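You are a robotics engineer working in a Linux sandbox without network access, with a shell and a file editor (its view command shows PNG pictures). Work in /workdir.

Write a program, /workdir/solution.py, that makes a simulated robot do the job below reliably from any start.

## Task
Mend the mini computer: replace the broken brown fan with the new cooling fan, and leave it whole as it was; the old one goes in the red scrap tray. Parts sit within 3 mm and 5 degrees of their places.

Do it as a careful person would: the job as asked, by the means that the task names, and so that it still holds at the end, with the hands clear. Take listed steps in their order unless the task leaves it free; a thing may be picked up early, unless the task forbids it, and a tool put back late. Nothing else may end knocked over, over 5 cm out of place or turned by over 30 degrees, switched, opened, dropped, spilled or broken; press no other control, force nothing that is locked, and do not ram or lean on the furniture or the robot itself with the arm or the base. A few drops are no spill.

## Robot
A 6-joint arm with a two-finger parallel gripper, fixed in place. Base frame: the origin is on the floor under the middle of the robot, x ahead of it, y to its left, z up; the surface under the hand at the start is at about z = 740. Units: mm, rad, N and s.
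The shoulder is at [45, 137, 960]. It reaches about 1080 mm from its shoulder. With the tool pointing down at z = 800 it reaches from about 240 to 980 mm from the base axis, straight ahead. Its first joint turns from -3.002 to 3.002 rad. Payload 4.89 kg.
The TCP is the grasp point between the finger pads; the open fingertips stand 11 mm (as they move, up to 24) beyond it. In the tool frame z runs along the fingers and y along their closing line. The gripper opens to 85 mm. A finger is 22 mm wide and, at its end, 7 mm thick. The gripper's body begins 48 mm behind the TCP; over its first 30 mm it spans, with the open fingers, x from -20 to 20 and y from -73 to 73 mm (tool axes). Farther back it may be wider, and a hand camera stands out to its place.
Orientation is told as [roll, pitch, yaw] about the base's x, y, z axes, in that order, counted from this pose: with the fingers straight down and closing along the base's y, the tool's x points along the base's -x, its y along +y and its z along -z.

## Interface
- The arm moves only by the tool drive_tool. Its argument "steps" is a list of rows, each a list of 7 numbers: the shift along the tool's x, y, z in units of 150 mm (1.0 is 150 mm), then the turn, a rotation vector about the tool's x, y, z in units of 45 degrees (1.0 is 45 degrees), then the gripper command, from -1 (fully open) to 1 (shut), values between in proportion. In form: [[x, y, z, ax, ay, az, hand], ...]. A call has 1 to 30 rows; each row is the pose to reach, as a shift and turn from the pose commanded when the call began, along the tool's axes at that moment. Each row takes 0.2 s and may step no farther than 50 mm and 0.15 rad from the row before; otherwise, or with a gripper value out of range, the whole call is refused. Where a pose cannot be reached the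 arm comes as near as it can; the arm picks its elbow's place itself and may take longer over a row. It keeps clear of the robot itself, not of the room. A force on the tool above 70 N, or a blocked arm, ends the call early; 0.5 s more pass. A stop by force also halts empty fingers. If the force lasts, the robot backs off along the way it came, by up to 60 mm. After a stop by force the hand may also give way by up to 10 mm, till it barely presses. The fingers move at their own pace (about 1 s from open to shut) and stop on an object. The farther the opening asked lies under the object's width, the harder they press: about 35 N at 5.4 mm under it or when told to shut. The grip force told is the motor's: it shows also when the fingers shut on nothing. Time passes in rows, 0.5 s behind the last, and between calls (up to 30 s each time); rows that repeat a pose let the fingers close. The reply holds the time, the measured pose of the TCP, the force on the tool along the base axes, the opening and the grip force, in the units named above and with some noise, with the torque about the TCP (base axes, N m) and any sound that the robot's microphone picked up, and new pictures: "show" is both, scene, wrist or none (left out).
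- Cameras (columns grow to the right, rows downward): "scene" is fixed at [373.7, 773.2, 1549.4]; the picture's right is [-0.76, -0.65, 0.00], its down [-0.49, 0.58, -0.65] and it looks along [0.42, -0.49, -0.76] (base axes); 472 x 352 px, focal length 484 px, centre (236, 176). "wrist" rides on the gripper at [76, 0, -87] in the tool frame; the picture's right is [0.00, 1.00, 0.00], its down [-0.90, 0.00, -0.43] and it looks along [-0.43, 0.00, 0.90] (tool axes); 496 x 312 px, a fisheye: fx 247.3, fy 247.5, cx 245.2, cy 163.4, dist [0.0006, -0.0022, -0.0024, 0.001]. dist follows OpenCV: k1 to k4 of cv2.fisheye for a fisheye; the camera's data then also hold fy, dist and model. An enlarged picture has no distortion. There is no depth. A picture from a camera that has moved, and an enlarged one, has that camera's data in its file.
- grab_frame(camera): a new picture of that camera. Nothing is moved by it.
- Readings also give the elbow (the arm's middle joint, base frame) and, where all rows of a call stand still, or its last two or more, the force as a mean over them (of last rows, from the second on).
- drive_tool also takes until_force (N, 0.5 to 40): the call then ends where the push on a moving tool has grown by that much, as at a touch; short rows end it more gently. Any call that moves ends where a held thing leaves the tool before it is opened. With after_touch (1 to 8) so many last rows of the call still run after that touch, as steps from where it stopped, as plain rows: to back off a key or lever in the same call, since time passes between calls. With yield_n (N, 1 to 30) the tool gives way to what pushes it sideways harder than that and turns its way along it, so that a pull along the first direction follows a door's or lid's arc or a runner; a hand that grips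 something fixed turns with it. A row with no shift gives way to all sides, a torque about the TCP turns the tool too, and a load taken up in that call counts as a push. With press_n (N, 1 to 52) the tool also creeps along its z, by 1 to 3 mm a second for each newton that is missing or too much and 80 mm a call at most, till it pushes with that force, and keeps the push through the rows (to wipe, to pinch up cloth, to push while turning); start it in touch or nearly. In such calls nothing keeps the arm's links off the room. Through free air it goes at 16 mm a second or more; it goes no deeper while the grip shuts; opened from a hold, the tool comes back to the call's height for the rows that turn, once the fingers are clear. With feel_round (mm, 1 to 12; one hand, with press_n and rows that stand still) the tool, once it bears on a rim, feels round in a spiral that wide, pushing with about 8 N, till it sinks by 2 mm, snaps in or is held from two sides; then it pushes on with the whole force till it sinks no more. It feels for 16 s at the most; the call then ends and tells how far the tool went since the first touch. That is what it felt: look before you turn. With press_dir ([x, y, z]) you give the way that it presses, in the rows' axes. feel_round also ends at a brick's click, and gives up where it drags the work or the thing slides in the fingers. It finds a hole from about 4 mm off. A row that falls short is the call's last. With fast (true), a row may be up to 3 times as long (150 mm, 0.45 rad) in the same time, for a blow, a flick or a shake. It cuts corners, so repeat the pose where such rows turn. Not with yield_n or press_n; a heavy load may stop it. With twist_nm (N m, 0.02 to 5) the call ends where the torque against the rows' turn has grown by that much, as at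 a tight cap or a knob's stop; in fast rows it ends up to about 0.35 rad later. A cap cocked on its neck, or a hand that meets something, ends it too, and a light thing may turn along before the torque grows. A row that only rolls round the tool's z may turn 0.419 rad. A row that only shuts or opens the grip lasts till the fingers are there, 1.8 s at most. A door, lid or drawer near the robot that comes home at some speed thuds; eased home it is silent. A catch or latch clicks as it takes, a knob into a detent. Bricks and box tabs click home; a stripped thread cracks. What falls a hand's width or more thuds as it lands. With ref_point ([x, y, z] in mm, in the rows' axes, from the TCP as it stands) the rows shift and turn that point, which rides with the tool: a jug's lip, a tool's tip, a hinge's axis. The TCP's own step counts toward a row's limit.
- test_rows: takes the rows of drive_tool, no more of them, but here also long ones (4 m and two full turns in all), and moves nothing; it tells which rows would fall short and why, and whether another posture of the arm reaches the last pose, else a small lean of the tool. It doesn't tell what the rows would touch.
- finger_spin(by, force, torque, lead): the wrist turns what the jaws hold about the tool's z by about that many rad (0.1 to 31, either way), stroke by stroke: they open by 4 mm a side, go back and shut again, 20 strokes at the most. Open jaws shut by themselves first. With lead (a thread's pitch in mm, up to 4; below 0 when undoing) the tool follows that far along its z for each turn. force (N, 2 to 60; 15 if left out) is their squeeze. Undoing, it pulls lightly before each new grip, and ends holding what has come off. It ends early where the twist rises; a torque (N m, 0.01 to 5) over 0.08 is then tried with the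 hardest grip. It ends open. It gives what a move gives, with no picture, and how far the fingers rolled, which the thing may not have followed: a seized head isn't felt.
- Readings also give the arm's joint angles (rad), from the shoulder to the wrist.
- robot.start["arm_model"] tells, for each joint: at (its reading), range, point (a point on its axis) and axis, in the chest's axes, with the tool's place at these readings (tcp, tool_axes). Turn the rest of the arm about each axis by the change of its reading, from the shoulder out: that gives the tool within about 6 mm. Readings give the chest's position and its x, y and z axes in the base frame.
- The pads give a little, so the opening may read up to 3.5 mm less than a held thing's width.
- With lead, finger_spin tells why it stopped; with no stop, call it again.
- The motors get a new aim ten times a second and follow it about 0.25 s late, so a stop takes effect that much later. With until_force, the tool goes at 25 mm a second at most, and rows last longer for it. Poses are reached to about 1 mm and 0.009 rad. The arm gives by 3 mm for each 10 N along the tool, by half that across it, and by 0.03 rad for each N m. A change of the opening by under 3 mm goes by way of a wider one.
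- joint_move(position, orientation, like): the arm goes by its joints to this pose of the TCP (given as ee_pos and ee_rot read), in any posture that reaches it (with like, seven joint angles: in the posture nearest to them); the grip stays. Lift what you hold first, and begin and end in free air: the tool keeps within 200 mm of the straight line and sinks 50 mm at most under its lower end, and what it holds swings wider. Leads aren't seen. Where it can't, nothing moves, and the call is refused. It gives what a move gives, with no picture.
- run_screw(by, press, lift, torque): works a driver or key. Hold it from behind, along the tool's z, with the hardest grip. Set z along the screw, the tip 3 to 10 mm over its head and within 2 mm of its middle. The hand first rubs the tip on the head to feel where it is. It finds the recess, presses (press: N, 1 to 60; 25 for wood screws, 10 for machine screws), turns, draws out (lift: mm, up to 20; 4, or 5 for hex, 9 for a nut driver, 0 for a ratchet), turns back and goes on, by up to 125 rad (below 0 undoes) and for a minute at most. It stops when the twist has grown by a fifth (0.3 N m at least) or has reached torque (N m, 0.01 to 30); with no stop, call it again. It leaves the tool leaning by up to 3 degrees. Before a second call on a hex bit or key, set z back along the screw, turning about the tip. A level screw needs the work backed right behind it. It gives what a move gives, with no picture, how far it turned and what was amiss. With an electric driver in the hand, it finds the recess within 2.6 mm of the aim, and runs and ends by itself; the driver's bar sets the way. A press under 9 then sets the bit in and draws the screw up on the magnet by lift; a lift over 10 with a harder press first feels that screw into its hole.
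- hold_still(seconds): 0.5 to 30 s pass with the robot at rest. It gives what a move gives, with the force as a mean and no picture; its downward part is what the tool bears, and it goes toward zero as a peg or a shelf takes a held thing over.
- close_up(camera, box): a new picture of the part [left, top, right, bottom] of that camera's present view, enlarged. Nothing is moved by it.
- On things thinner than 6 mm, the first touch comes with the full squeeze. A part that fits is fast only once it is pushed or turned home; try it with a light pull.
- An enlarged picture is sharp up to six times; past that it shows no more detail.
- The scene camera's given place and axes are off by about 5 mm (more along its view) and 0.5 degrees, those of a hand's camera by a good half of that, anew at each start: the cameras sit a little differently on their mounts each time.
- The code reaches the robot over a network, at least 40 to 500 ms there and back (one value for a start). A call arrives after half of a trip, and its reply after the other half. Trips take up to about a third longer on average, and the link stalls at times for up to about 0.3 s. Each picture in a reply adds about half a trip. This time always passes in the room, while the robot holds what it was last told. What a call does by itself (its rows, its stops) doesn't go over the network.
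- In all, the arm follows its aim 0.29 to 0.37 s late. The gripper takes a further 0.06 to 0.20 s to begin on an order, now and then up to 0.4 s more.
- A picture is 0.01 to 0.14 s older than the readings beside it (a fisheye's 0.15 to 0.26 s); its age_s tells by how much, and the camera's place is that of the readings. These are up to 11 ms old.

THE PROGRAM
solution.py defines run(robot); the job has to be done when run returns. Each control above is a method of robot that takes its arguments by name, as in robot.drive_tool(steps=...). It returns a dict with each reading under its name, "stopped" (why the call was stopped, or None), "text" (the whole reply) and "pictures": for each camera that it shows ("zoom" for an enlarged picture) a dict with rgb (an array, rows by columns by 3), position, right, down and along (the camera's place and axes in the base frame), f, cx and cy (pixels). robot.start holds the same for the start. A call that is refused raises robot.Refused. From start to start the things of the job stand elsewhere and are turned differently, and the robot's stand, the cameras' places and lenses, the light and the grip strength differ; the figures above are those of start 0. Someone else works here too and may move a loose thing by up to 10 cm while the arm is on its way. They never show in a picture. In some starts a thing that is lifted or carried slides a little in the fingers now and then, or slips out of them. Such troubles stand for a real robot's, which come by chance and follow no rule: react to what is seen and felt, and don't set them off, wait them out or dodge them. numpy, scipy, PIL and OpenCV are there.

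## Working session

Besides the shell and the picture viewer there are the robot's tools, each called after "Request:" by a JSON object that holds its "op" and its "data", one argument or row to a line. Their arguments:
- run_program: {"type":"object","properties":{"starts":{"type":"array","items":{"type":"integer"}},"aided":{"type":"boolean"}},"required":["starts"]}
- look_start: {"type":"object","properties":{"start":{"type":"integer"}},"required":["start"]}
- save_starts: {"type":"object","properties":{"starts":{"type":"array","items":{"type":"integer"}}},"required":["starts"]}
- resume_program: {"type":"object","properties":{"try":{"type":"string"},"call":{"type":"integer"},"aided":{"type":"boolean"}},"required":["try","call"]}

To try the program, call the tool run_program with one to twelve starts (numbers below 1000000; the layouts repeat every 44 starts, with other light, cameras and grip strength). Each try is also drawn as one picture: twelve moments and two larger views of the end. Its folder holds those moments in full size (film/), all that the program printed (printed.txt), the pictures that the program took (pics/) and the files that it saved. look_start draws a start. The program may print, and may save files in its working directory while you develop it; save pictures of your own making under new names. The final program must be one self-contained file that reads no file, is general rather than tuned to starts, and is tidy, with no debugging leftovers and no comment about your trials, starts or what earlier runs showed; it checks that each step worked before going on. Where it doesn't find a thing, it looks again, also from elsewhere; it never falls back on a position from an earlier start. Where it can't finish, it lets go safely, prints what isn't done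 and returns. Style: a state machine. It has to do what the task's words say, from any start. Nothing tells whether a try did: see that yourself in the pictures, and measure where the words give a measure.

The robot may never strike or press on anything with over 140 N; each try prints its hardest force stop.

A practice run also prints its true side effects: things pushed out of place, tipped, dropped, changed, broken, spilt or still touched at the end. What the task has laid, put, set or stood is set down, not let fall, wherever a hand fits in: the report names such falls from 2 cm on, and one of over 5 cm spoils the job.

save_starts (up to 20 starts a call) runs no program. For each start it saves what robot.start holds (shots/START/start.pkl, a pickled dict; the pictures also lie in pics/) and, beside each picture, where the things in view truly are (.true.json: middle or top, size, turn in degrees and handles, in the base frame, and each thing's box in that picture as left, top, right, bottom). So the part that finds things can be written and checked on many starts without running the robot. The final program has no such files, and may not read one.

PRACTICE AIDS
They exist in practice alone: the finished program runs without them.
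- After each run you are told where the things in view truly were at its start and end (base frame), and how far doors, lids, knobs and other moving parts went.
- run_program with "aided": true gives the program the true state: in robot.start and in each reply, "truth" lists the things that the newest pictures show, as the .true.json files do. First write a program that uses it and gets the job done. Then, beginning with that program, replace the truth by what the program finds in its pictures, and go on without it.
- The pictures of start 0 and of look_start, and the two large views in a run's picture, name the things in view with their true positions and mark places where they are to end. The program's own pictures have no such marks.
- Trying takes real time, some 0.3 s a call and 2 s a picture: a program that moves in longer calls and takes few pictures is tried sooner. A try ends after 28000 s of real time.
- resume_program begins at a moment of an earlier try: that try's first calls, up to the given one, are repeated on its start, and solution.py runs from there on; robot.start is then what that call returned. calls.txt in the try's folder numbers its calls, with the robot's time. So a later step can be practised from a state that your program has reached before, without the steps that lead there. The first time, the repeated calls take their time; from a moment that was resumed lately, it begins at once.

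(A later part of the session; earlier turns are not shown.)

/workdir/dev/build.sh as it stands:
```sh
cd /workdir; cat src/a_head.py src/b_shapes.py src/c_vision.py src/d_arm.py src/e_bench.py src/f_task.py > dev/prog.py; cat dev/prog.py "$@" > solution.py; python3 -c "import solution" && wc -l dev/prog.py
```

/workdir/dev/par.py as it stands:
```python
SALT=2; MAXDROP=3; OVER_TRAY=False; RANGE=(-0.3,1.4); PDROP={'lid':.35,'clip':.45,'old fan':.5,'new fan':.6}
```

```bash
cd /workdir && rm -rf dev/src_v4 && cp -r src dev/src_v4 && sed -i 's/SALT=2/SALT=3/' dev/par.py && cat dev/par.py && sh dev/build.sh dev/hook.py dev/par.py dev/drop.py
```

```text
SALT=3; MAXDROP=3; OVER_TRAY=False; RANGE=(-0.3,1.4); PDROP={'lid':.35,'clip':.45,'old fan':.5,'new fan':.6}
1298 dev/prog.py
```

Request:
{"op": "run_program", "data": {
  "starts": [1,3,6,10,14,17,22,24,28,33,37,43],
  "aided": true
}}

```text
start 1: the program ran to its end; ended at 640 s after 249 calls; force stops 0; side effects: none; picture: runs/030_start1/film.png
truly, at the start (base frame, mm): mini computer case middle [699.0, 642.0, 770.0], turned -110.0 degrees; cooling fan middle [675.0, 477.0, 747.0], turned -67.0 degrees; vented lid middle [699.0, 642.0, 805.0], turned -110.0 degrees; red scrap tray top [600.0, 237.0, 744.0], turned -76.0 degrees
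truly, at the end (base frame, mm): mini computer case middle [699.0, 642.0, 770.0], turned -110.0 degrees; vented lid middle [699.0, 642.0, 805.0], turned -110.0 degrees; broken brown fan middle [601.0, 238.0, 751.0], turned -76.0 degrees; red scrap tray top [600.0, 237.0, 744.0], turned -76.0 degrees; red scrap tray middle [600.0, 237.0, 752.0], turned -76.0 degrees
Trouble with the step to fit the new fan: the held thing left the tool
Trouble with the step to put the clip back: the clip is no longer between the fingers
Trouble with the step to put the clip back: stopped in row 7: the held thing left the tool; the commanded pose is now the measured
Trouble with the step to put the clip back: the part slipped out of the fingers
Trouble with the step to put the clip back: stopped in row 8: the held thing left the tool; the commanded pose is now the measured
Done: the new fan is in, the computer is closed and the old fan is in the tray.

start 3: the program ran to its end; ended at 448 s after 185 calls; force stops 0; side effects: none; picture: runs/030_start3/film.png
truly, at the start (base frame, mm): mini computer case middle [602.0, 616.0, 770.0], turned -134.0 degrees; cooling fan middle [669.0, 430.0, 747.0], turned 39.0 degrees; vented lid middle [602.0, 616.0, 805.0], turned -134.0 degrees; red scrap tray top [610.0, 267.0, 744.0], turned -122.0 degrees; red scrap tray middle [610.0, 267.0, 752.0], turned -122.0 degrees
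truly, at the end (base frame, mm): mini computer case middle [601.0, 616.0, 770.0], turned -134.0 degrees; vented lid middle [601.0, 616.0, 806.0], turned -134.0 degrees; broken brown fan middle [611.0, 266.0, 751.0], turned -122.0 degrees; red scrap tray top [610.0, 267.0, 744.0], turned -122.0 degrees; red scrap tray middle [610.0, 267.0, 752.0], turned -122.0 degrees
Trouble with the step to take the fan clip off: the part slipped out of the fingers
Trouble with the step to put the lid back: the part slipped out of the fingers
Done: the new fan is in, the computer is closed and the old fan is in the tray.

start 6: the program ran to its end; ended at 754 s after 263 calls; force stops 0; side effects: none; picture: runs/030_start6/film.png
truly, at the start (base frame, mm): mini computer case middle [703.0, 490.0, 770.0], turned -165.0 degrees; cooling fan middle [527.0, 382.0, 747.0], turned 16.0 degrees; vented lid middle [703.0, 490.0, 805.0], turned -165.0 degrees; red scrap tray top [669.0, 197.0, 744.0], turned 71.0 degrees; red scrap tray middle [669.0, 197.0, 752.0], turned 71.0 degrees
truly, at the end (base frame, mm): mini computer case middle [703.0, 490.0, 770.0], turned -165.0 degrees; vented lid middle [703.0, 490.0, 805.0], turned -165.0 degrees; broken brown fan middle [670.0, 197.0, 751.0], turned 71.0 degrees; red scrap tray top [669.0, 197.0, 744.0], turned 71.0 degrees; red scrap tray middle [669.0, 197.0, 752.0], turned 71.0 degrees
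Trouble with the step to put the old fan in the tray: the held thing left the tool
Trouble with the step to put the old fan in the tray: the old fan hangs askew and has to be taken anew
Trouble with the step to fit the new fan: the held thing left the tool
Trouble with the step to fit the new fan: the fingers missed the new fan
Trouble with the step to put the clip back: the part slipped out of the fingers
Done: the new fan is in, the computer is closed and the old fan is in the tray.

start 10: the program ran to its end; ended at 693 s after 251 calls; force stops 0; side effects: none; picture: runs/030_start10/film.png
truly, at the start (base frame, mm): mini computer case middle [809.0, 525.0, 770.0], turned -70.0 degrees; cooling fan middle [679.0, 294.0, 747.0], turned 175.0 degrees; vented lid middle [809.0, 525.0, 805.0], turned -70.0 degrees; red scrap tray top [817.0, 310.0, 744.0], turned 86.0 degrees
truly, at the end (base frame, mm): mini computer case middle [809.0, 526.0, 770.0], turned -70.0 degrees; vented lid middle [809.0, 526.0, 805.0], turned -70.0 degrees; broken brown fan middle [819.0, 310.0, 751.0], turned -94.0 degrees; red scrap tray top [817.0, 310.0, 744.0], turned 86.0 degrees; red scrap tray middle [817.0, 310.0, 752.0], turned 86.0 degrees
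Trouble with the step to take the fan clip off: the held thing left the tool
Trouble with the step to take the fan clip off: the fingers met something on their way to the clip
Trouble with the step to take the fan clip off: the fingers met something on their way to the clip
Trouble with the step to take the fan clip off: the fingers met something on their way to the clip
Trouble with the step to take the fan clip off: the fingers met something on their way to the clip
Trouble with the step to fit the new fan: the part slipped out of the fingers
Done: the new fan is in, the computer is closed and the old fan is in the tray.

start 14: the program ran to its end; ended at 529 s after 181 calls; force stops 0; side effects: none; picture: runs/030_start14/film.png
truly, at the start (base frame, mm): mini computer case middle [701.0, 413.0, 770.0], turned -3.0 degrees; cooling fan middle [615.0, 217.0, 747.0], turned -94.0 degrees; vented lid middle [701.0, 413.0, 805.0], turned -3.0 degrees; red scrap tray top [761.0, 184.0, 744.0], turned -116.0 degrees
truly, at the end (base frame, mm): mini computer case middle [700.0, 413.0, 770.0], turned -3.0 degrees; vented lid middle [700.0, 413.0, 805.0], turned -3.0 degrees; broken brown fan middle [762.0, 183.0, 751.0], turned -115.0 degrees; red scrap tray top [761.0, 184.0, 744.0], turned -116.0 degrees; red scrap tray middle [761.0, 184.0, 752.0], turned -116.0 degrees
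Trouble with the step to take the fan clip off: the held thing left the tool
Trouble with the step to put the clip back: the part slipped out of the fingers
Done: the new fan is in, the computer is closed and the old fan is in the tray.

start 17: the program ran to its end; ended at 2202 s after 1353 calls; force stops 0; side effects: none; picture: runs/030_start17/film.png
truly, at the start (base frame, mm): mini computer case middle [664.0, 681.0, 770.0], turned -59.0 degrees; cooling fan middle [679.0, 444.0, 747.0], turned 95.0 degrees; vented lid middle [664.0, 681.0, 805.0], turned -59.0 degrees; red scrap tray top [668.0, 310.0, 744.0], turned -69.0 degrees
truly, at the end (base frame, mm): mini computer case middle [664.0, 681.0, 770.0], turned -59.0 degrees; cooling fan middle [712.0, 517.0, 765.0], turned 135.0 degrees; blue fan clip middle [443.0, 711.0, 747.0], turned -59.0 degrees; vented lid middle [478.0, 551.0, 752.0], turned -59.0 degrees; broken brown fan middle [670.0, 311.0, 751.0], turned -69.0 degrees; red scrap tray top [668.0, 310.0, 744.0], turned -69.0 degrees
Trouble with the step to take the lid off: the held thing left the tool
Trouble with the step to take the fan clip off: stopped in row 20: the held thing left the tool; the commanded pose is now the mea
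Trouble with the step to fit the new fan: the held thing left the tool
Trouble with the step to fit the new fan: the new fan hangs askew and has to be taken anew
Trouble with the step to fit the new fan: the new fan is nowhere to be seen
Trouble with the step to fit the new fan: the new fan is nowhere to be seen
Trouble with the step to fit the new fan: the new fan is nowhere to be seen
Trouble with the step to fit the new fan: the new fan is nowhere to be seen
Trouble with the step to fit the new fan: the new fan is nowhere to be seen
Trouble with the step to fit the new fan: the new fan is nowhere to be seen
Trouble with the step to fit the new fan: the new fan is no longer between the fingers
Trouble with the step to fit the new fan: the new fan is nowhere to be seen
Trouble with the step to fit the new fan: the new fan is nowhere to be seen
Trouble with the step to fit the new fan: the new fan is nowhere to be seen
Not done: fit the new fan; put the clip back; put the lid back; check the result

start 22: the program ran to its end; ended at 577 s after 234 calls; force stops 0; side effects: none; picture: runs/030_start22/film.png
truly, at the start (base frame, mm): mini computer case middle [818.0, 67.0, 770.0], turned -163.0 degrees; cooling fan middle [888.0, -199.0, 747.0], turned 85.0 degrees; vented lid middle [818.0, 67.0, 805.0], turned -163.0 degrees; red scrap tray top [717.0, -174.0, 744.0], turned -156.0 degrees; red scrap tray middle [717.0, -174.0, 752.0], turned -156.0 degrees
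truly, at the end (base frame, mm): mini computer case middle [817.0, 68.0, 770.0], turned -163.0 degrees; vented lid middle [817.0, 68.0, 805.0], turned -163.0 degrees; broken brown fan middle [718.0, -170.0, 751.0], turned -156.0 degrees; red scrap tray top [717.0, -174.0, 744.0], turned -156.0 degrees; red scrap tray middle [717.0, -174.0, 752.0], turned -156.0 degrees
Trouble with the step to take the lid off: the held thing left the tool
Trouble with the step to fit the new fan: the held thing left the tool
Trouble with the step to fit the new fan: the held thing left the tool
Trouble with the step to put the clip back: the clip is no longer between the fingers
Done: the new fan is in, the computer is closed and the old fan is in the tray.

start 24: the program ran to its end; ended at 1187 s after 342 calls; force stops 0; side effects: none; picture: runs/030_start24/film.png
truly, at the start (base frame, mm): mini computer case middle [703.0, 641.0, 770.0], turned -64.0 degrees; cooling fan middle [653.0, 454.0, 747.0], turned 67.0 degrees; vented lid middle [703.0, 641.0, 805.0], turned -64.0 degrees; red scrap tray top [596.0, 267.0, 744.0], turned -122.0 degrees; red scrap tray middle [596.0, 267.0, 752.0], turned -122.0 degrees
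truly, at the end (base frame, mm): mini computer case middle [709.0, 648.0, 770.0], turned -66.0 degrees; cooling fan middle [653.0, 454.0, 747.0], turned 67.0 degrees; blue fan clip middle [734.0, 542.0, 747.0], turned -63.0 degrees; vented lid middle [499.0, 551.0, 752.0], turned -64.0 degrees; broken brown fan middle [692.0, 586.0, 769.0], turned -66.0 degrees; red scrap tray top [596.0, 267.0, 744.0], turned -122.0 degrees; red scrap tray middle [596.0, 267.0, 752.0], turned -122.0 degrees
Trouble with the step to take the fan clip off: the held thing left the tool
Trouble with the step to put the old fan in the tray: the held thing left the tool
Trouble with the step to put the old fan in the tray: the fingers missed the old fan
Trouble with the step to put the old fan in the tray: the fingers missed the old fan
Trouble with the step to put the old fan in the tray: the fingers missed the old fan
Trouble with the step to put the old fan in the tray: the fingers missed the old fan
Trouble with the step to put the old fan in the tray: the fingers missed the old fan
Trouble with the step to put the old fan in the tray: the fingers missed the old fan
Trouble with the step to put the old fan in the tray: the fingers missed the old fan
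Trouble with the step to put the old fan in the tray: the fingers missed the old fan
Trouble with the step to put the old fan in the tray: the fingers missed the old fan
Trouble with the step to put the old fan in the tray: the fingers missed the old fan
Trouble with the step to put the old fan in the tray: the fingers missed the old fan
Not done: put the old fan in the tray; fit the new fan; put the clip back; put the lid back; check the result

start 28: the program ran to its end; ended at 686 s after 246 calls; force stops 0; side effects: none; picture: runs/030_start28/film.png
truly, at the start (base frame, mm): mini computer case middle [913.0, -27.0, 770.0], turned -131.0 degrees; cooling fan middle [749.0, -137.0, 747.0], turned 124.0 degrees; vented lid middle [913.0, -27.0, 805.0], turned -131.0 degrees; red scrap tray top [735.0, -375.0, 744.0], turned -127.0 degrees
truly, at the end (base frame, mm): mini computer case middle [912.0, -27.0, 770.0], turned -131.0 degrees; vented lid middle [912.0, -27.0, 805.0], turned -131.0 degrees; broken brown fan middle [735.0, -374.0, 751.0], turned 143.0 degrees; red scrap tray top [735.0, -375.0, 744.0], turned -127.0 degrees; red scrap tray middle [735.0, -375.0, 752.0], turned -127.0 degrees
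Trouble with the step to put the old fan in the tray: the held thing left the tool
Trouble with the step to put the old fan in the tray: the old fan is no longer between the fingers
Trouble with the step to put the old fan in the tray: stopped in row 7: the held thing left the tool; the commanded pose is now th
Trouble with the step to fit the new fan: the part slipped out of the fingers
Trouble with the step to put the clip back: stopped in row 9: the held thing left the tool; the commanded pose is now the measured
Done: the new fan is in, the computer is closed and the old fan is in the tray.

start 33: the program ran to its end; ended at 269 s after 149 calls; force stops 0; side effects: none; picture: runs/030_start33/film.png
truly, at the start (base frame, mm): mini computer case middle [604.0, 620.0, 770.0], turned -97.0 degrees; cooling fan middle [766.0, 478.0, 747.0], turned 166.0 degrees; vented lid middle [604.0, 620.0, 805.0], turned -97.0 degrees; red scrap tray top [605.0, 332.0, 744.0], turned -98.0 degrees
truly, at the end (base frame, mm): mini computer case middle [604.0, 620.0, 770.0], turned -97.0 degrees; vented lid middle [604.0, 620.0, 805.0], turned -97.0 degrees; broken brown fan middle [606.0, 332.0, 751.0], turned -98.0 degrees; red scrap tray top [605.0, 332.0, 744.0], turned -98.0 degrees; red scrap tray middle [605.0, 332.0, 752.0], turned -98.0 degrees
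Done: the new fan is in, the computer is closed and the old fan is in the tray.

start 37: the program ran to its end; ended at 838 s after 256 calls; force stops 0; side effects: none; picture: runs/030_start37/film.png
truly, at the start (base frame, mm): mini computer case middle [337.0, 791.0, 770.0], turned -45.0 degrees; cooling fan middle [380.0, 501.0, 747.0], turned 122.0 degrees; vented lid middle [337.0, 791.0, 805.0], turned -45.0 degrees; red scrap tray top [520.0, 624.0, 744.0], turned -116.0 degrees; red scrap tray middle [520.0, 624.0, 752.0], turned -116.0 degrees
truly, at the end (base frame, mm): mini computer case middle [349.0, 805.0, 770.0], turned -47.0 degrees; cooling fan middle [380.0, 501.0, 747.0], turned 122.0 degrees; blue fan clip middle [315.0, 833.0, 762.0], turned 152.0 degrees; vented lid middle [209.0, 600.0, 752.0], turned -45.0 degrees; broken brown fan middle [350.0, 806.0, 773.0], turned -47.0 degrees; red scrap tray top [520.0, 624.0, 744.0], turned -116.0 degrees; red scrap tray middle [520.0, 624.0, 752.0], turned -116.0 degrees
Trouble with the step to take the fan clip off: the held thing left the tool
Trouble with the step to take the fan clip off: the part slipped out of the fingers
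Trouble with the step to take the fan clip off: the fingers met something on their way to the clip
Trouble with the step to take the fan clip off: the fingers met something on their way to the clip
Trouble with the step to take the fan clip off: the fingers met something on their way to the clip
Trouble with the step to take the fan clip off: the fingers met something on their way to the clip
Trouble with the step to take the fan clip off: the fingers met something on their way to the clip
Trouble with the step to take the fan clip off: the fingers met something on their way to the clip
Trouble with the step to take the fan clip off: the fingers met something on their way to the clip
Trouble with the step to take the fan clip off: the fingers met something on their way to the clip
Trouble with the step to take the fan clip off: the fingers met something on their way to the clip
Trouble with the step to take the fan clip off: the fingers met something on their way to the clip
Not done: take the fan clip off; put the old fan in the tray; fit the new fan; put the clip back; put the lid back; check the result

start 43: the program ran to its end; ended at 1479 s after 426 calls; force stops 0; side effects: none; picture: runs/030_start43/film.png
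truly, at the start (base frame, mm): mini computer case middle [769.0, 568.0, 770.0], turned -36.0 degrees; cooling fan middle [687.0, 357.0, 747.0], turned 80.0 degrees; vented lid middle [769.0, 568.0, 805.0], turned -36.0 degrees; red scrap tray top [843.0, 96.0, 744.0], turned -98.0 degrees
truly, at the end (base frame, mm): mini computer case middle [769.0, 568.0, 770.0], turned -37.0 degrees; cooling fan middle [769.0, 568.0, 773.0], turned 144.0 degrees; blue fan clip middle [728.0, 585.0, 762.0], turned -85.0 degrees; vented lid middle [542.0, 470.0, 752.0], turned -36.0 degrees; broken brown fan middle [844.0, 94.0, 751.0], turned -98.0 degrees; red scrap tray top [843.0, 96.0, 744.0], turned -98.0 degrees
Trouble with the step to fit the new fan: the held thing left the tool
Trouble with the step to fit the new fan: the fingers met something on their way to the new fan
Trouble with the step to fit the new fan: the new fan hangs askew and has to be taken anew
Trouble with the step to fit the new fan: the new fan is nowhere to be seen
Trouble with the step to put the clip back: the held thing left the tool
Trouble with the step to put the clip back: the fingers missed the clip
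Trouble with the step to put the clip back: the clip is no longer between the fingers
Trouble with the step to put the clip back: the clip is no longer between the fingers
Trouble with the step to put the clip back: the clip is no longer between the fingers
Trouble with the step to put the clip back: the clip is no longer between the fingers
Trouble with the step to put the clip back: the clip is no longer between the fingers
Trouble with the step to put the clip back: the clip is no longer between the fingers
Trouble with the step to put the clip back: the clip is no longer between the fingers
Trouble with the step to put the clip back: the clip is no longer between the fingers
Trouble with the step to put the clip back: the clip is no longer between the fingers
Trouble with the step to put the clip back: the clip is no longer between the fingers
Not done: put the clip back; put the lid back; check the result
```

```bash
cd /workdir && cat dev/drops.py | head -30; python3 dev/drops.py 030_ 2>&1 | head -80; cat dev/hook.py; cat dev/fv.py
```

```text
import sys,re,glob
N={'lid':'vented lid','clip':'blue fan clip','old fan':'broken brown fan','new fan':'cooling fan'}
for d in sorted(sum([glob.glob('runs/'+a+'*') for a in sys.argv[1:]],[])):
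    L=open(d+'/log.txt').read().split('\n')
    for i,l in enumerate(L):
        m=re.search(r'INDUCED ([a-z ]+) (\S+) (.*)',l)
        if m:
            t=next((x for x in L[i:i+60] if 'TRUTH '+N[m[1]] in x),'')
            j=next((k for k in range(i,len(L)) if re.search(r' c\d+ +pick ',L[k])),len(L))
            ts=[x.split(N[m[1]])[1] for x in L[i:j] if 'TRUTH '+N[m[1]] in x]
            print(d[5:],'line',i+1,l.split()[1],m[1],m[2],m[3],'->',ts[-1] if ts else '?','| fits until pick',sum('fit#' in x for x in L[i:j]))
030_start1 line 147 c86 new fan 1.09 [70. 14. 53.] ->  [681.0, 503.0, 747.0] -73.0 0 | fits until pick 2
030_start10 line 81 c49 clip 0.86 [-66. -60.  54.] ->  [754.0, 568.0, 789.0] -70.0 34 | fits until pick 2
030_start10 line 306 c186 new fan -0.13 [-0. -0. 44.] ->  [809.0, 526.0, 773.0] -159.0 0 | fits until pick 3
030_start14 line 77 c46 clip 1.05 [-103.   47.   54.] ->  [567.0, 465.0, 747.0] -18.0 0 | fits until pick 4
030_start14 line 217 c131 clip -0.05 [ 0. -0. 50.] ->  [701.0, 413.0, 789.0] -3.0 0 | fits until pick 4
030_start17 line 42 c28 lid 0.86 [-6. 79. 58.] ->  [569.0, 621.0, 786.0] -59.0 34 | fits until pick 2
030_start17 line 192 c122 new fan 0.84 [ 49. -25.  53.] ->  [668.0, 643.0, 775.0] -48.0 153 | fits until pick 2
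030_start22 line 46 c30 lid 0.61 [-56.   6.  58.] ->  [779.0, 61.0, 812.0] -163.0 0 | fits until pick 2
030_start22 line 189 c114 new fan 0.2 [ 0.  9. 53.] ->  [825.0, 53.0, 785.0] 17.0 30 | fits until pick 2
030_start22 line 228 c140 new fan 0.14 [-1.  7. 58.] ->  [822.0, 59.0, 779.0] 20.0 13 | fits until pick 2
030_start24 line 85 c51 clip 1.25 [114. -16.  54.] ->  [734.0, 542.0, 747.0] -63.0 0 | fits until pick 4
030_start24 line 130 c81 old fan 0.67 [ 57. -49.  53.] ->  [692.0, 582.0, 769.0] -70.0 13 | fits until pick 3
030_start28 line 115 c68 old fan 1.36 [112.  29.  53.] ->  [872.0, -194.0, 747.0] 108.0 180 | fits until pick 3
030_start28 line 256 c158 new fan -0.08 [ 0. -1. 48.] ->  [913.0, -27.0, 773.0] 138.0 0 | fits until pick 3
030_start3 line 277 c162 lid -0.06 [ 0. -0. 53.] ->  [601.0, 616.0, 806.0] -134.0 0 | fits until pick 4
030_start37 line 77 c47 clip 0.15 [-17. -20.  54.] ->  [295.0, 816.0, 762.0] 154.0 98 | fits until pick 2
030_start43 line 158 c92 new fan 0.6 [ 11. -38.  53.] ->  [785.0, 522.0, 775.0] 84.0 159 | fits until pick 2
030_start43 line 339 c204 clip 0.08 [-2. -1. 54.] ->  [727.0, 585.0, 762.0] 158.0 164 | fits until pick 2
030_start6 line 115 c69 old fan 1.39 [ 41. 105.  53.] ->  [680.0, 458.0, 775.0] -165.0 45 | fits until pick 3
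030_start6 line 230 c137 new fan 0.15 [ 6.  2. 53.] ->  [702.0, 484.0, 779.0] 86.0 10 | fits until pick 2
030_start6 line 347 c212 clip -0.27 [-0.  0. 36.] ->  [703.0, 490.0, 789.0] -165.0 0 | fits until pick 4


# ---- development hook (not part of the final program)
import pickle as _pk, time as _tm, traceback as _tb
_LOG=[]; _FITS=[]; _S={}
def _f(T): return '%7.1f %6.1f %6.1f yaw %6.1f tilt %4.1f'%(*T[:3,3],np.degrees(yaw_of(T)),np.degrees(tilt_of(T)))
def _l(*a): _LOG.append('%6.1f c%-3d '%(_S['r'].arm.reading['time'] if 'r' in _S else 0,_S.get('n',0))+' '.join(str(x) for x in a))
_fit=fit
def _vs(views): return [(dict(v.picture,rgb=cv2.imencode('.png',v.picture['rgb'])[1]),between(v.told,v.camera),v.table_colour,v.blockers,v.case) for v in views]
def fit(shape,views,guess,spread,*a,**k):
    p,q=_fit(shape,views,guess,spread,*a,**k)
    if _S.get('in'): _l('      attitude',_f(p),'q %.2f'%q); return p,q
    _l('   fit#%d'%len(_FITS),shape.name,_f(p),'q %.2f'%q,'e%.2f'%share_of(v.edge_tally(shape,p,.3) for v in views),'6d' if spread[3] or spread[4] else '')
    _FITS.append((shape.name,_vs(views),guess,p,q)); return p,q
_tum=fit_fallen
def fit_fallen(shape,views,around,reach):
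    _S['in']=1; t=_tm.process_time(); p,q=_tum(shape,views,around,reach); _S['in']=0
    _l('   fit#%d'%len(_FITS),shape.name,_f(p),'q %.2f'%q,'FALLEN',reach,'%.0fs'%(_tm.process_time()-t))
    _FITS.append((shape.name,_vs(views),level(*around),p,q)); return p,q
def _wrap(cls,name,after=None):
    f=getattr(cls,name)
    def g(self,*a,**k):
        if not after: _l(name,*[x.name for x in a if isinstance(x,Shape)],*[x for x in a if isinstance(x,str)])
        r=f(self,*a,**k)
        if after: after(self,r,a)
        return r
    setattr(cls,name,g)
for _n in ('survey','calibrate_camera','open_lid','look_inside','remove_clip','scrap_old_fan','fit_new_fan','fit_clip','close_lid','inspect','recover'): _wrap(Repair,_n)
for _n in ('locate','pick','park','insert','press_home','let_go'): _wrap(Handler,_n)
for _n in ('find','scan','study'): _wrap(Bench,_n)
def _d(s,r,a): _l('      drive',_f(s.pose),'err',np.round(s.pose[:3,3]-s.aim[:3,3],1),'F',s.reading['wrist_force'],'o',s.opening,s.reading.get('heard') or '',(r or '')[:70])
_wrap(Arm,'drive',_d)
_wrap(Handler,'lower',lambda s,r,a:_l('  lower ->',round(r,1)))
_wrap(Bench,'measure_grip',lambda s,r,a:_l('  in hand',r,np.round(s.in_hand[:3,3],1),np.round(np.degrees(turn_of(s.in_hand)),1)))
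_bg=Handler.best_grip
def _bg2(s,part):
    g=_bg(s,part); h=s.bench.poses[part]@g.hand
    if g.cost>0.01: _l('  grip w',g.width,'o',g.opening,'at',np.round(g.hand[:3,3]),'rel tilt %.0f'%np.degrees(tilt_of(g.hand)),_f(h),'cost %.1f'%s.hand_cost(h,g,part))
    return g
Handler.best_grip=_bg2
_ti=Trouble.__init__
def _ti2(s,*a): Exception.__init__(s,*a); _l('  TROUBLE',*a)
Trouble.__init__=_ti2
_cal=calibrate
def calibrate(v,p):
    r=_cal(v,p); _l('  mount',np.round(r[0][:3,3],1),np.round(np.degrees(turn_of(r[0])),2),'misfit %.2f'%r[2]); return r
_print=print
def print(*a): _l('PRINT',*a); _print(*[str(x)[:130] for x in a])
class _R:
    def __init__(s,r): s._r=r
    def __getattr__(s,n):
        v=getattr(s._r,n)
        if n in ('start','Refused'): return v
        def g(**k):
            r=v(**k); _S['n']=_S.get('n',0)+1
            for t in r.get('truth') or []:
                if 'centre' in t and 'leaf' not in t['name']:
                    c=(t['centre'],t['yaw'],t['tilt'])
                    if _S.get(t['name'])!=c: _S[t['name']]=c; _l('        TRUTH',t['name'],*c)
            return r
        return g
def run(robot):
    t=_tm.process_time()
    try:
        _S['r']=Repair(_R(robot)); _S['r'].run()
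    except Exception: _l(_tb.format_exc()); raise
    finally:
        _l('cpu',round(_tm.process_time()-t)); open('log.txt','w').write('\n'.join(_LOG)+'\n'); _pk.dump(_FITS,open('fits.pkl','wb'))
# usage: fv.py rundir fit# [fit# ...]   -> dev/s.png
import sys,pickle; sys.path.insert(0,'dev')
from tl import *
SH={s.name:s for s in (CASE,LID,CLIP,TRAY,OLD_FAN,NEW_FAN)}
def loadfits(d): return pickle.load(open(d+'/fits.pkl','rb'))
def getfit(F,k):
    n,vs,g,p,q=F[k]; return SH[n],[View(dict(v[0],rgb=cv2.imdecode(v[0]['rgb'],1)),*v[1:]) for v in vs],g,p,q
def shares(sh,vs,p): return share_of(v.edge_tally(sh,p,.3) for v in vs),colour_score(sh,vs,p)
if __name__=='__main__':
    F=loadfits(sys.argv[1]); ims=[]
    for k in map(int,sys.argv[2:]):
        sh,vs,g,p,q=getfit(F,k)
        for v in vs: ims.append(draw(v,sh,p,'#%d q %.2f e %.2f c %.2f'%(k,q,*shares(sh,[v],p))))
    sheet(ims,min(len(ims),3 if len(ims)!=4 else 2))
```

View /workdir/runs/030_start17/film.png

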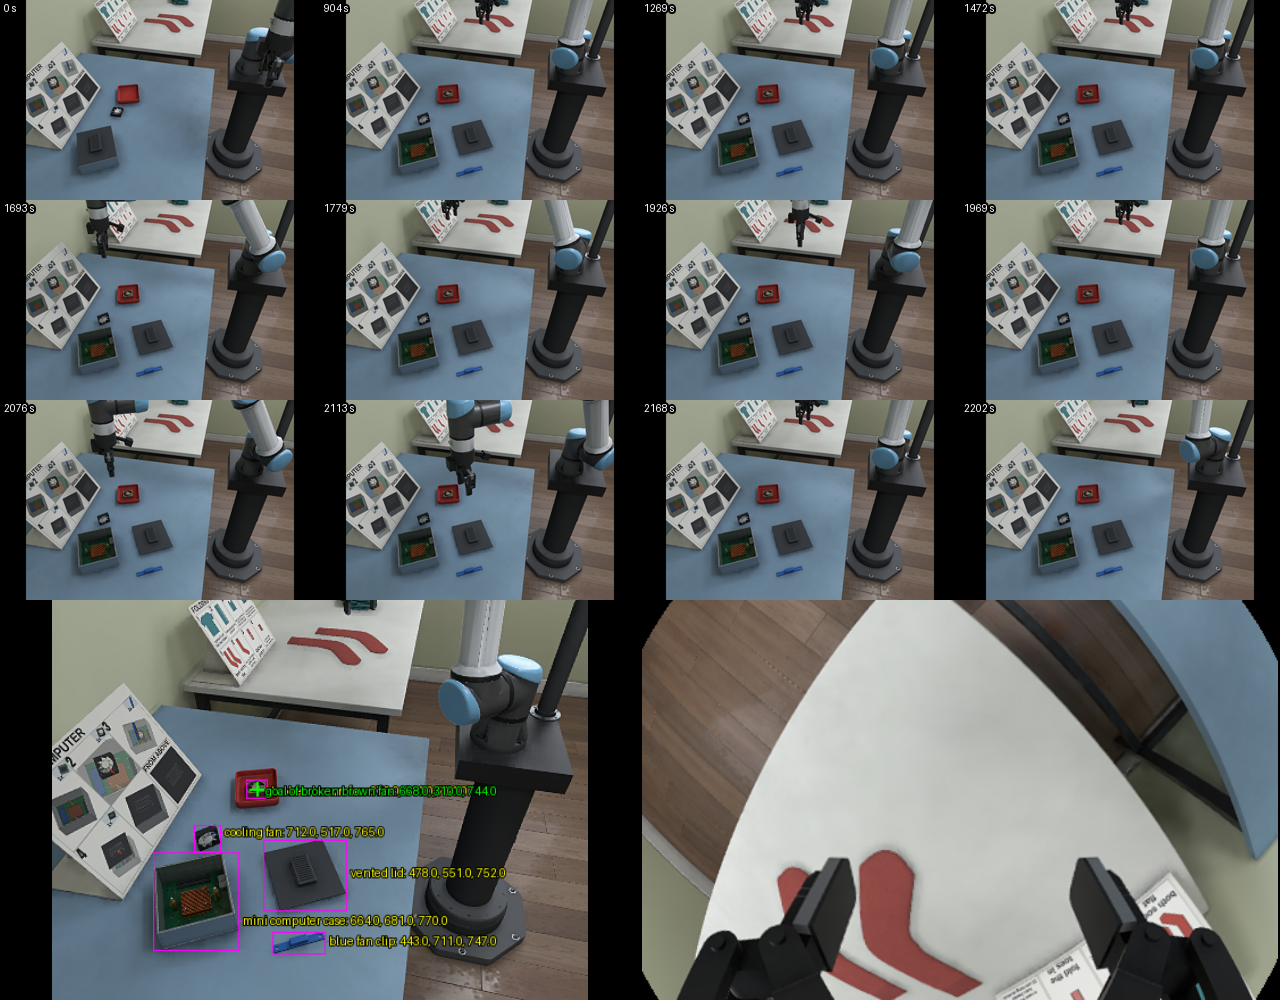

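```bash
cd /workdir && sed -n 190,330p runs/030_start17/log.txt | cut -c1-170 | grep -v "drive" | head -120
```

```text
 284.1 c122   in hand True [  0.1  -0.3 -17.2] [ 0.  -0.3  0. ]
 284.1 c122 insert
 284.1 c122 INDUCED new fan 0.84 [ 49. -25.  53.]
 284.1 c123         TRUTH cooling fan [668.0, 643.0, 775.0] -48.0 153
 291.0 c125   TROUBLE the held thing left the tool
 291.0 c125 PRINT Trouble with the step to fit the new fan: the held thing left the tool
 291.0 c125 recover
 291.0 c125 let_go
 295.9 c128 fit_new_fan
 295.9 c128 locate new fan
 297.4 c129 study new fan
 315.4 c135       attitude   668.0  642.5  774.4 yaw   42.5 tilt 26.9 q 0.69
 315.4 c135       attitude   668.1  642.6  774.2 yaw -136.4 tilt 152.9 q 0.81
 315.4 c135       attitude   668.1  642.5  774.3 yaw  -46.3 tilt 153.1 q 0.81
 315.4 c135    fit#35 new fan   668.1  642.6  774.2 yaw -136.4 tilt 152.9 q 0.81 FALLEN 150.0 12s
 341.4 c141       attitude   668.0  642.5  773.8 yaw   42.4 tilt 26.7 q 0.76
 341.4 c141       attitude   668.0  642.5  773.8 yaw -137.3 tilt 153.3 q 0.89
 341.4 c141       attitude   668.0  642.5  773.8 yaw -137.3 tilt 153.3 q 0.89
 341.4 c141    fit#36 new fan   668.0  642.5  773.8 yaw -137.3 tilt 153.3 q 0.89 FALLEN 25.0 13s
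 341.4 c141 pick new fan
 341.4 c141   grip w 50 o 57.0 at [  0.   1. -19.] rel tilt 150   674.6  635.2  790.1 yaw  -47.5 tilt  3.3 cost 5.7
 364.3 c145    fit#37 new fan   667.6  642.8  774.8 yaw   42.2 tilt 153.2 q 0.94 e0.90 6d
 364.3 c146         TRUTH cooling fan [667.0, 643.0, 775.0] -47.0 153
 367.0 c147         TRUTH cooling fan [668.0, 643.0, 789.0] -47.0 153
 369.3 c148         TRUTH cooling fan [668.0, 643.0, 834.0] -47.0 153
 371.2 c149         TRUTH cooling fan [668.0, 643.0, 833.0] -47.0 153
 371.2 c149    fit#38 new fan   667.8  643.4  833.4 yaw   41.6 tilt 153.3 q 0.94 e0.91 6d
 371.2 c149   in hand True [-11.6   0.4 -14.7] [-110.3 -110.2   29.3]
 371.2 c149 insert
 371.2 c149   TROUBLE the new fan hangs askew and has to be taken anew
 371.2 c149 PRINT Trouble with the step to fit the new fan: the new fan hangs askew and has to be taken anew
 371.2 c149 recover
 371.2 c149 park
 371.2 c150         TRUTH cooling fan [756.0, 474.0, 843.0] -44.0 104
 375.7 c151    fit#39 new fan   755.8  474.1  843.7 yaw   44.3 tilt 104.0 q 0.94 e0.90 6d
 375.7 c151   in hand True [-11.8   0.1 -13.6] [-110.3 -110.2   29.3]
 375.7 c152         TRUTH cooling fan [708.0, 522.0, 766.0] -44.0 104
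 382.3 c152   lower -> 0.9
 382.3 c152 let_go
 382.3 c153         TRUTH cooling fan [712.0, 517.0, 765.0] 135.0 90
 386.5 c155 let_go
 389.5 c157 fit_new_fan
 389.5 c157 locate new fan
 391.2 c158 study new fan
 407.3 c164       attitude   866.3  638.9  771.2 yaw -145.7 tilt 119.4 q 0.58
 407.3 c164       attitude   862.0  363.2  812.5 yaw   90.5 tilt 80.5 q 0.79
 407.3 c164       attitude   871.2  356.9  805.8 yaw -156.9 tilt 132.6 q 0.54
 407.3 c164    fit#40 new fan   862.0  363.2  812.5 yaw   90.5 tilt 80.5 q 0.79 FALLEN 150.0 12s
 434.6 c170       attitude   870.0  354.4  811.5 yaw -178.1 tilt 97.0 q 0.53
 434.6 c170       attitude   879.4  360.8  779.6 yaw   94.4 tilt 94.3 q 0.49
 434.6 c170       attitude   875.9  359.2  806.9 yaw  -87.6 tilt 113.0 q 0.54
 434.6 c170    fit#41 new fan   875.9  359.2  806.9 yaw  -87.6 tilt 113.0 q 0.54 FALLEN 25.0 14s
 434.6 c170 find new fan
 455.2 c171 scan new fan wrist
 455.2 c173    fit#42 new fan  1014.9  275.0  747.5 yaw   -1.8 tilt  0.0 q 0.41 e0.06 
 455.2 c174    fit#43 new fan  1024.1  296.9  747.5 yaw    0.7 tilt  0.0 q 0.40 e0.07 
 455.2 c175    fit#44 new fan  1035.5  282.9  747.5 yaw   69.7 tilt  0.0 q 0.33 e0.16 
 455.2 c175 scan new fan scene
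 455.2 c177    fit#45 new fan   912.5 -262.5  747.0 yaw   84.8 tilt  0.0 q 0.39 e0.11 
 455.2 c178    fit#46 new fan   934.8 -274.8  742.7 yaw   25.2 tilt  0.0 q 0.40 e0.19 
 455.2 c179    fit#47 new fan   890.0 -255.8  746.5 yaw   78.5 tilt  0.0 q 0.39 e0.09 
 463.1 c180 scan new fan wrist
 463.1 c182    fit#48 new fan   952.3  486.7  747.5 yaw   59.0 tilt  0.0 q 0.44 e0.25 
 463.1 c183    fit#49 new fan   959.2  486.3  747.5 yaw   51.4 tilt  0.0 q 0.54 e0.33 
 463.1 c184    fit#50 new fan  1057.2  235.4  747.5 yaw   50.8 tilt  0.0 q 0.37 e0.10 
 463.1 c184 scan new fan scene
 463.1 c186    fit#51 new fan   736.1 -131.4  748.2 yaw    9.2 tilt  0.0 q 0.39 e0.20 
 463.1 c187    fit#52 new fan   976.9  234.5  745.7 yaw   11.1 tilt  0.0 q 0.39 e0.12 
 463.1 c188    fit#53 new fan   873.4 -439.8  746.2 yaw   23.5 tilt  0.0 q 0.51 e0.44 
 471.8 c189 scan new fan wrist
 471.8 c191    fit#54 new fan   897.7  319.7  747.5 yaw   86.6 tilt  0.0 q 0.49 e0.18 
 471.8 c192    fit#55 new fan   908.1  532.5  747.5 yaw   73.4 tilt  0.0 q 0.53 e0.31 
 471.8 c193    fit#56 new fan   989.8 -158.8  747.5 yaw   21.4 tilt  0.0 q 0.34 e0.06 
 471.8 c193 scan new fan scene
 471.8 c195    fit#57 new fan   928.1  443.6  748.7 yaw   43.2 tilt  0.0 q 0.39 e0.25 
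 471.8 c196    fit#58 new fan   955.4 -128.5  746.1 yaw   91.0 tilt  0.0 q 0.37 e0.20 
 471.8 c197    fit#59 new fan   970.4  243.2  750.5 yaw   12.6 tilt  0.0 q 0.36 e0.08 
 481.2 c198 scan new fan wrist
 481.2 c200    fit#60 new fan   460.6  590.6  747.5 yaw   12.6 tilt  0.0 q 0.44 e0.17 
 481.2 c201    fit#61 new fan   486.4  536.9  747.5 yaw   31.8 tilt  0.0 q 0.41 e0.27 
 481.2 c202    fit#62 new fan   467.4  598.6  747.5 yaw   45.7 tilt  0.0 q 0.50 e0.21 
 481.2 c202 scan new fan scene
 481.2 c204    fit#63 new fan   354.9 -450.8  748.5 yaw   53.3 tilt  0.0 q 0.41 e0.10 
 481.2 c205    fit#64 new fan   512.9 -136.1  743.5 yaw    0.8 tilt  0.0 q 0.47 e0.19 
 481.2 c206    fit#65 new fan   318.0 -470.5  741.2 yaw    0.7 tilt  0.0 q 0.42 e0.18 
 489.6 c207 scan new fan wrist
 489.6 c209    fit#66 new fan  1059.8  263.8  747.5 yaw   15.0 tilt  0.0 q 0.35 e0.05 
 489.6 c210    fit#67 new fan   942.2  325.0  747.5 yaw   79.0 tilt  0.0 q 0.39 e0.21 
 489.6 c211    fit#68 new fan   942.5  342.0  747.5 yaw   -9.1 tilt  0.0 q 0.34 e0.25 
 489.6 c211 scan new fan scene
 489.6 c213    fit#69 new fan   615.0 -139.1  748.4 yaw    7.1 tilt  0.0 q 0.45 e0.16 
 489.6 c214    fit#70 new fan   566.5 -146.3  747.1 yaw   12.3 tilt  0.0 q 0.38 e0.07 
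 489.6 c215    fit#71 new fan   522.2 -138.8  742.5 yaw   10.7 tilt  0.0 q 0.40 e0.12 
 499.1 c216 scan new fan wrist
 499.1 c218    fit#72 new fan   924.4  387.9  747.5 yaw   57.4 tilt  0.0 q 0.31 e0.11 
 499.1 c219    fit#73 new fan   925.8  377.7  747.5 yaw   81.5 tilt  0.0 q 0.31 e0.13 
 499.1 c220    fit#74 new fan   940.7  346.1  747.5 yaw   12.2 tilt  0.0 q 0.38 e0.26 
 499.1 c220 scan new fan scene
 499.1 c222    fit#75 new fan   912.9  434.0  746.3 yaw   36.2 tilt  0.0 q 0.36 e0.16 
 499.1 c223    fit#76 new fan   977.5  233.8  745.4 yaw   12.0 tilt  0.0 q 0.40 e0.12 
 499.1 c224    fit#77 new fan   525.5 -122.4  752.3 yaw    9.5 tilt  0.0 q 0.42 e0.13 
 507.7 c225 scan new fan wrist
 507.7 c227    fit#78 new fan   892.1  424.2  747.5 yaw   28.2 tilt  0.0 q 0.38 e0.13 
 507.7 c228    fit#79 new fan   997.3  348.2  747.5 yaw   17.5 tilt  0.0 q 0.42 e0.08 
 507.7 c229    fit#80 new fan  1005.1  383.4  747.5 yaw   -2.3 tilt  0.0 q 0.39 e0.24 
 507.7 c229 scan new fan scene
 507.7 c231    fit#81 new fan   880.1 -126.9  750.5 yaw   85.9 tilt  0.0 q 0.44 e0.26 
```

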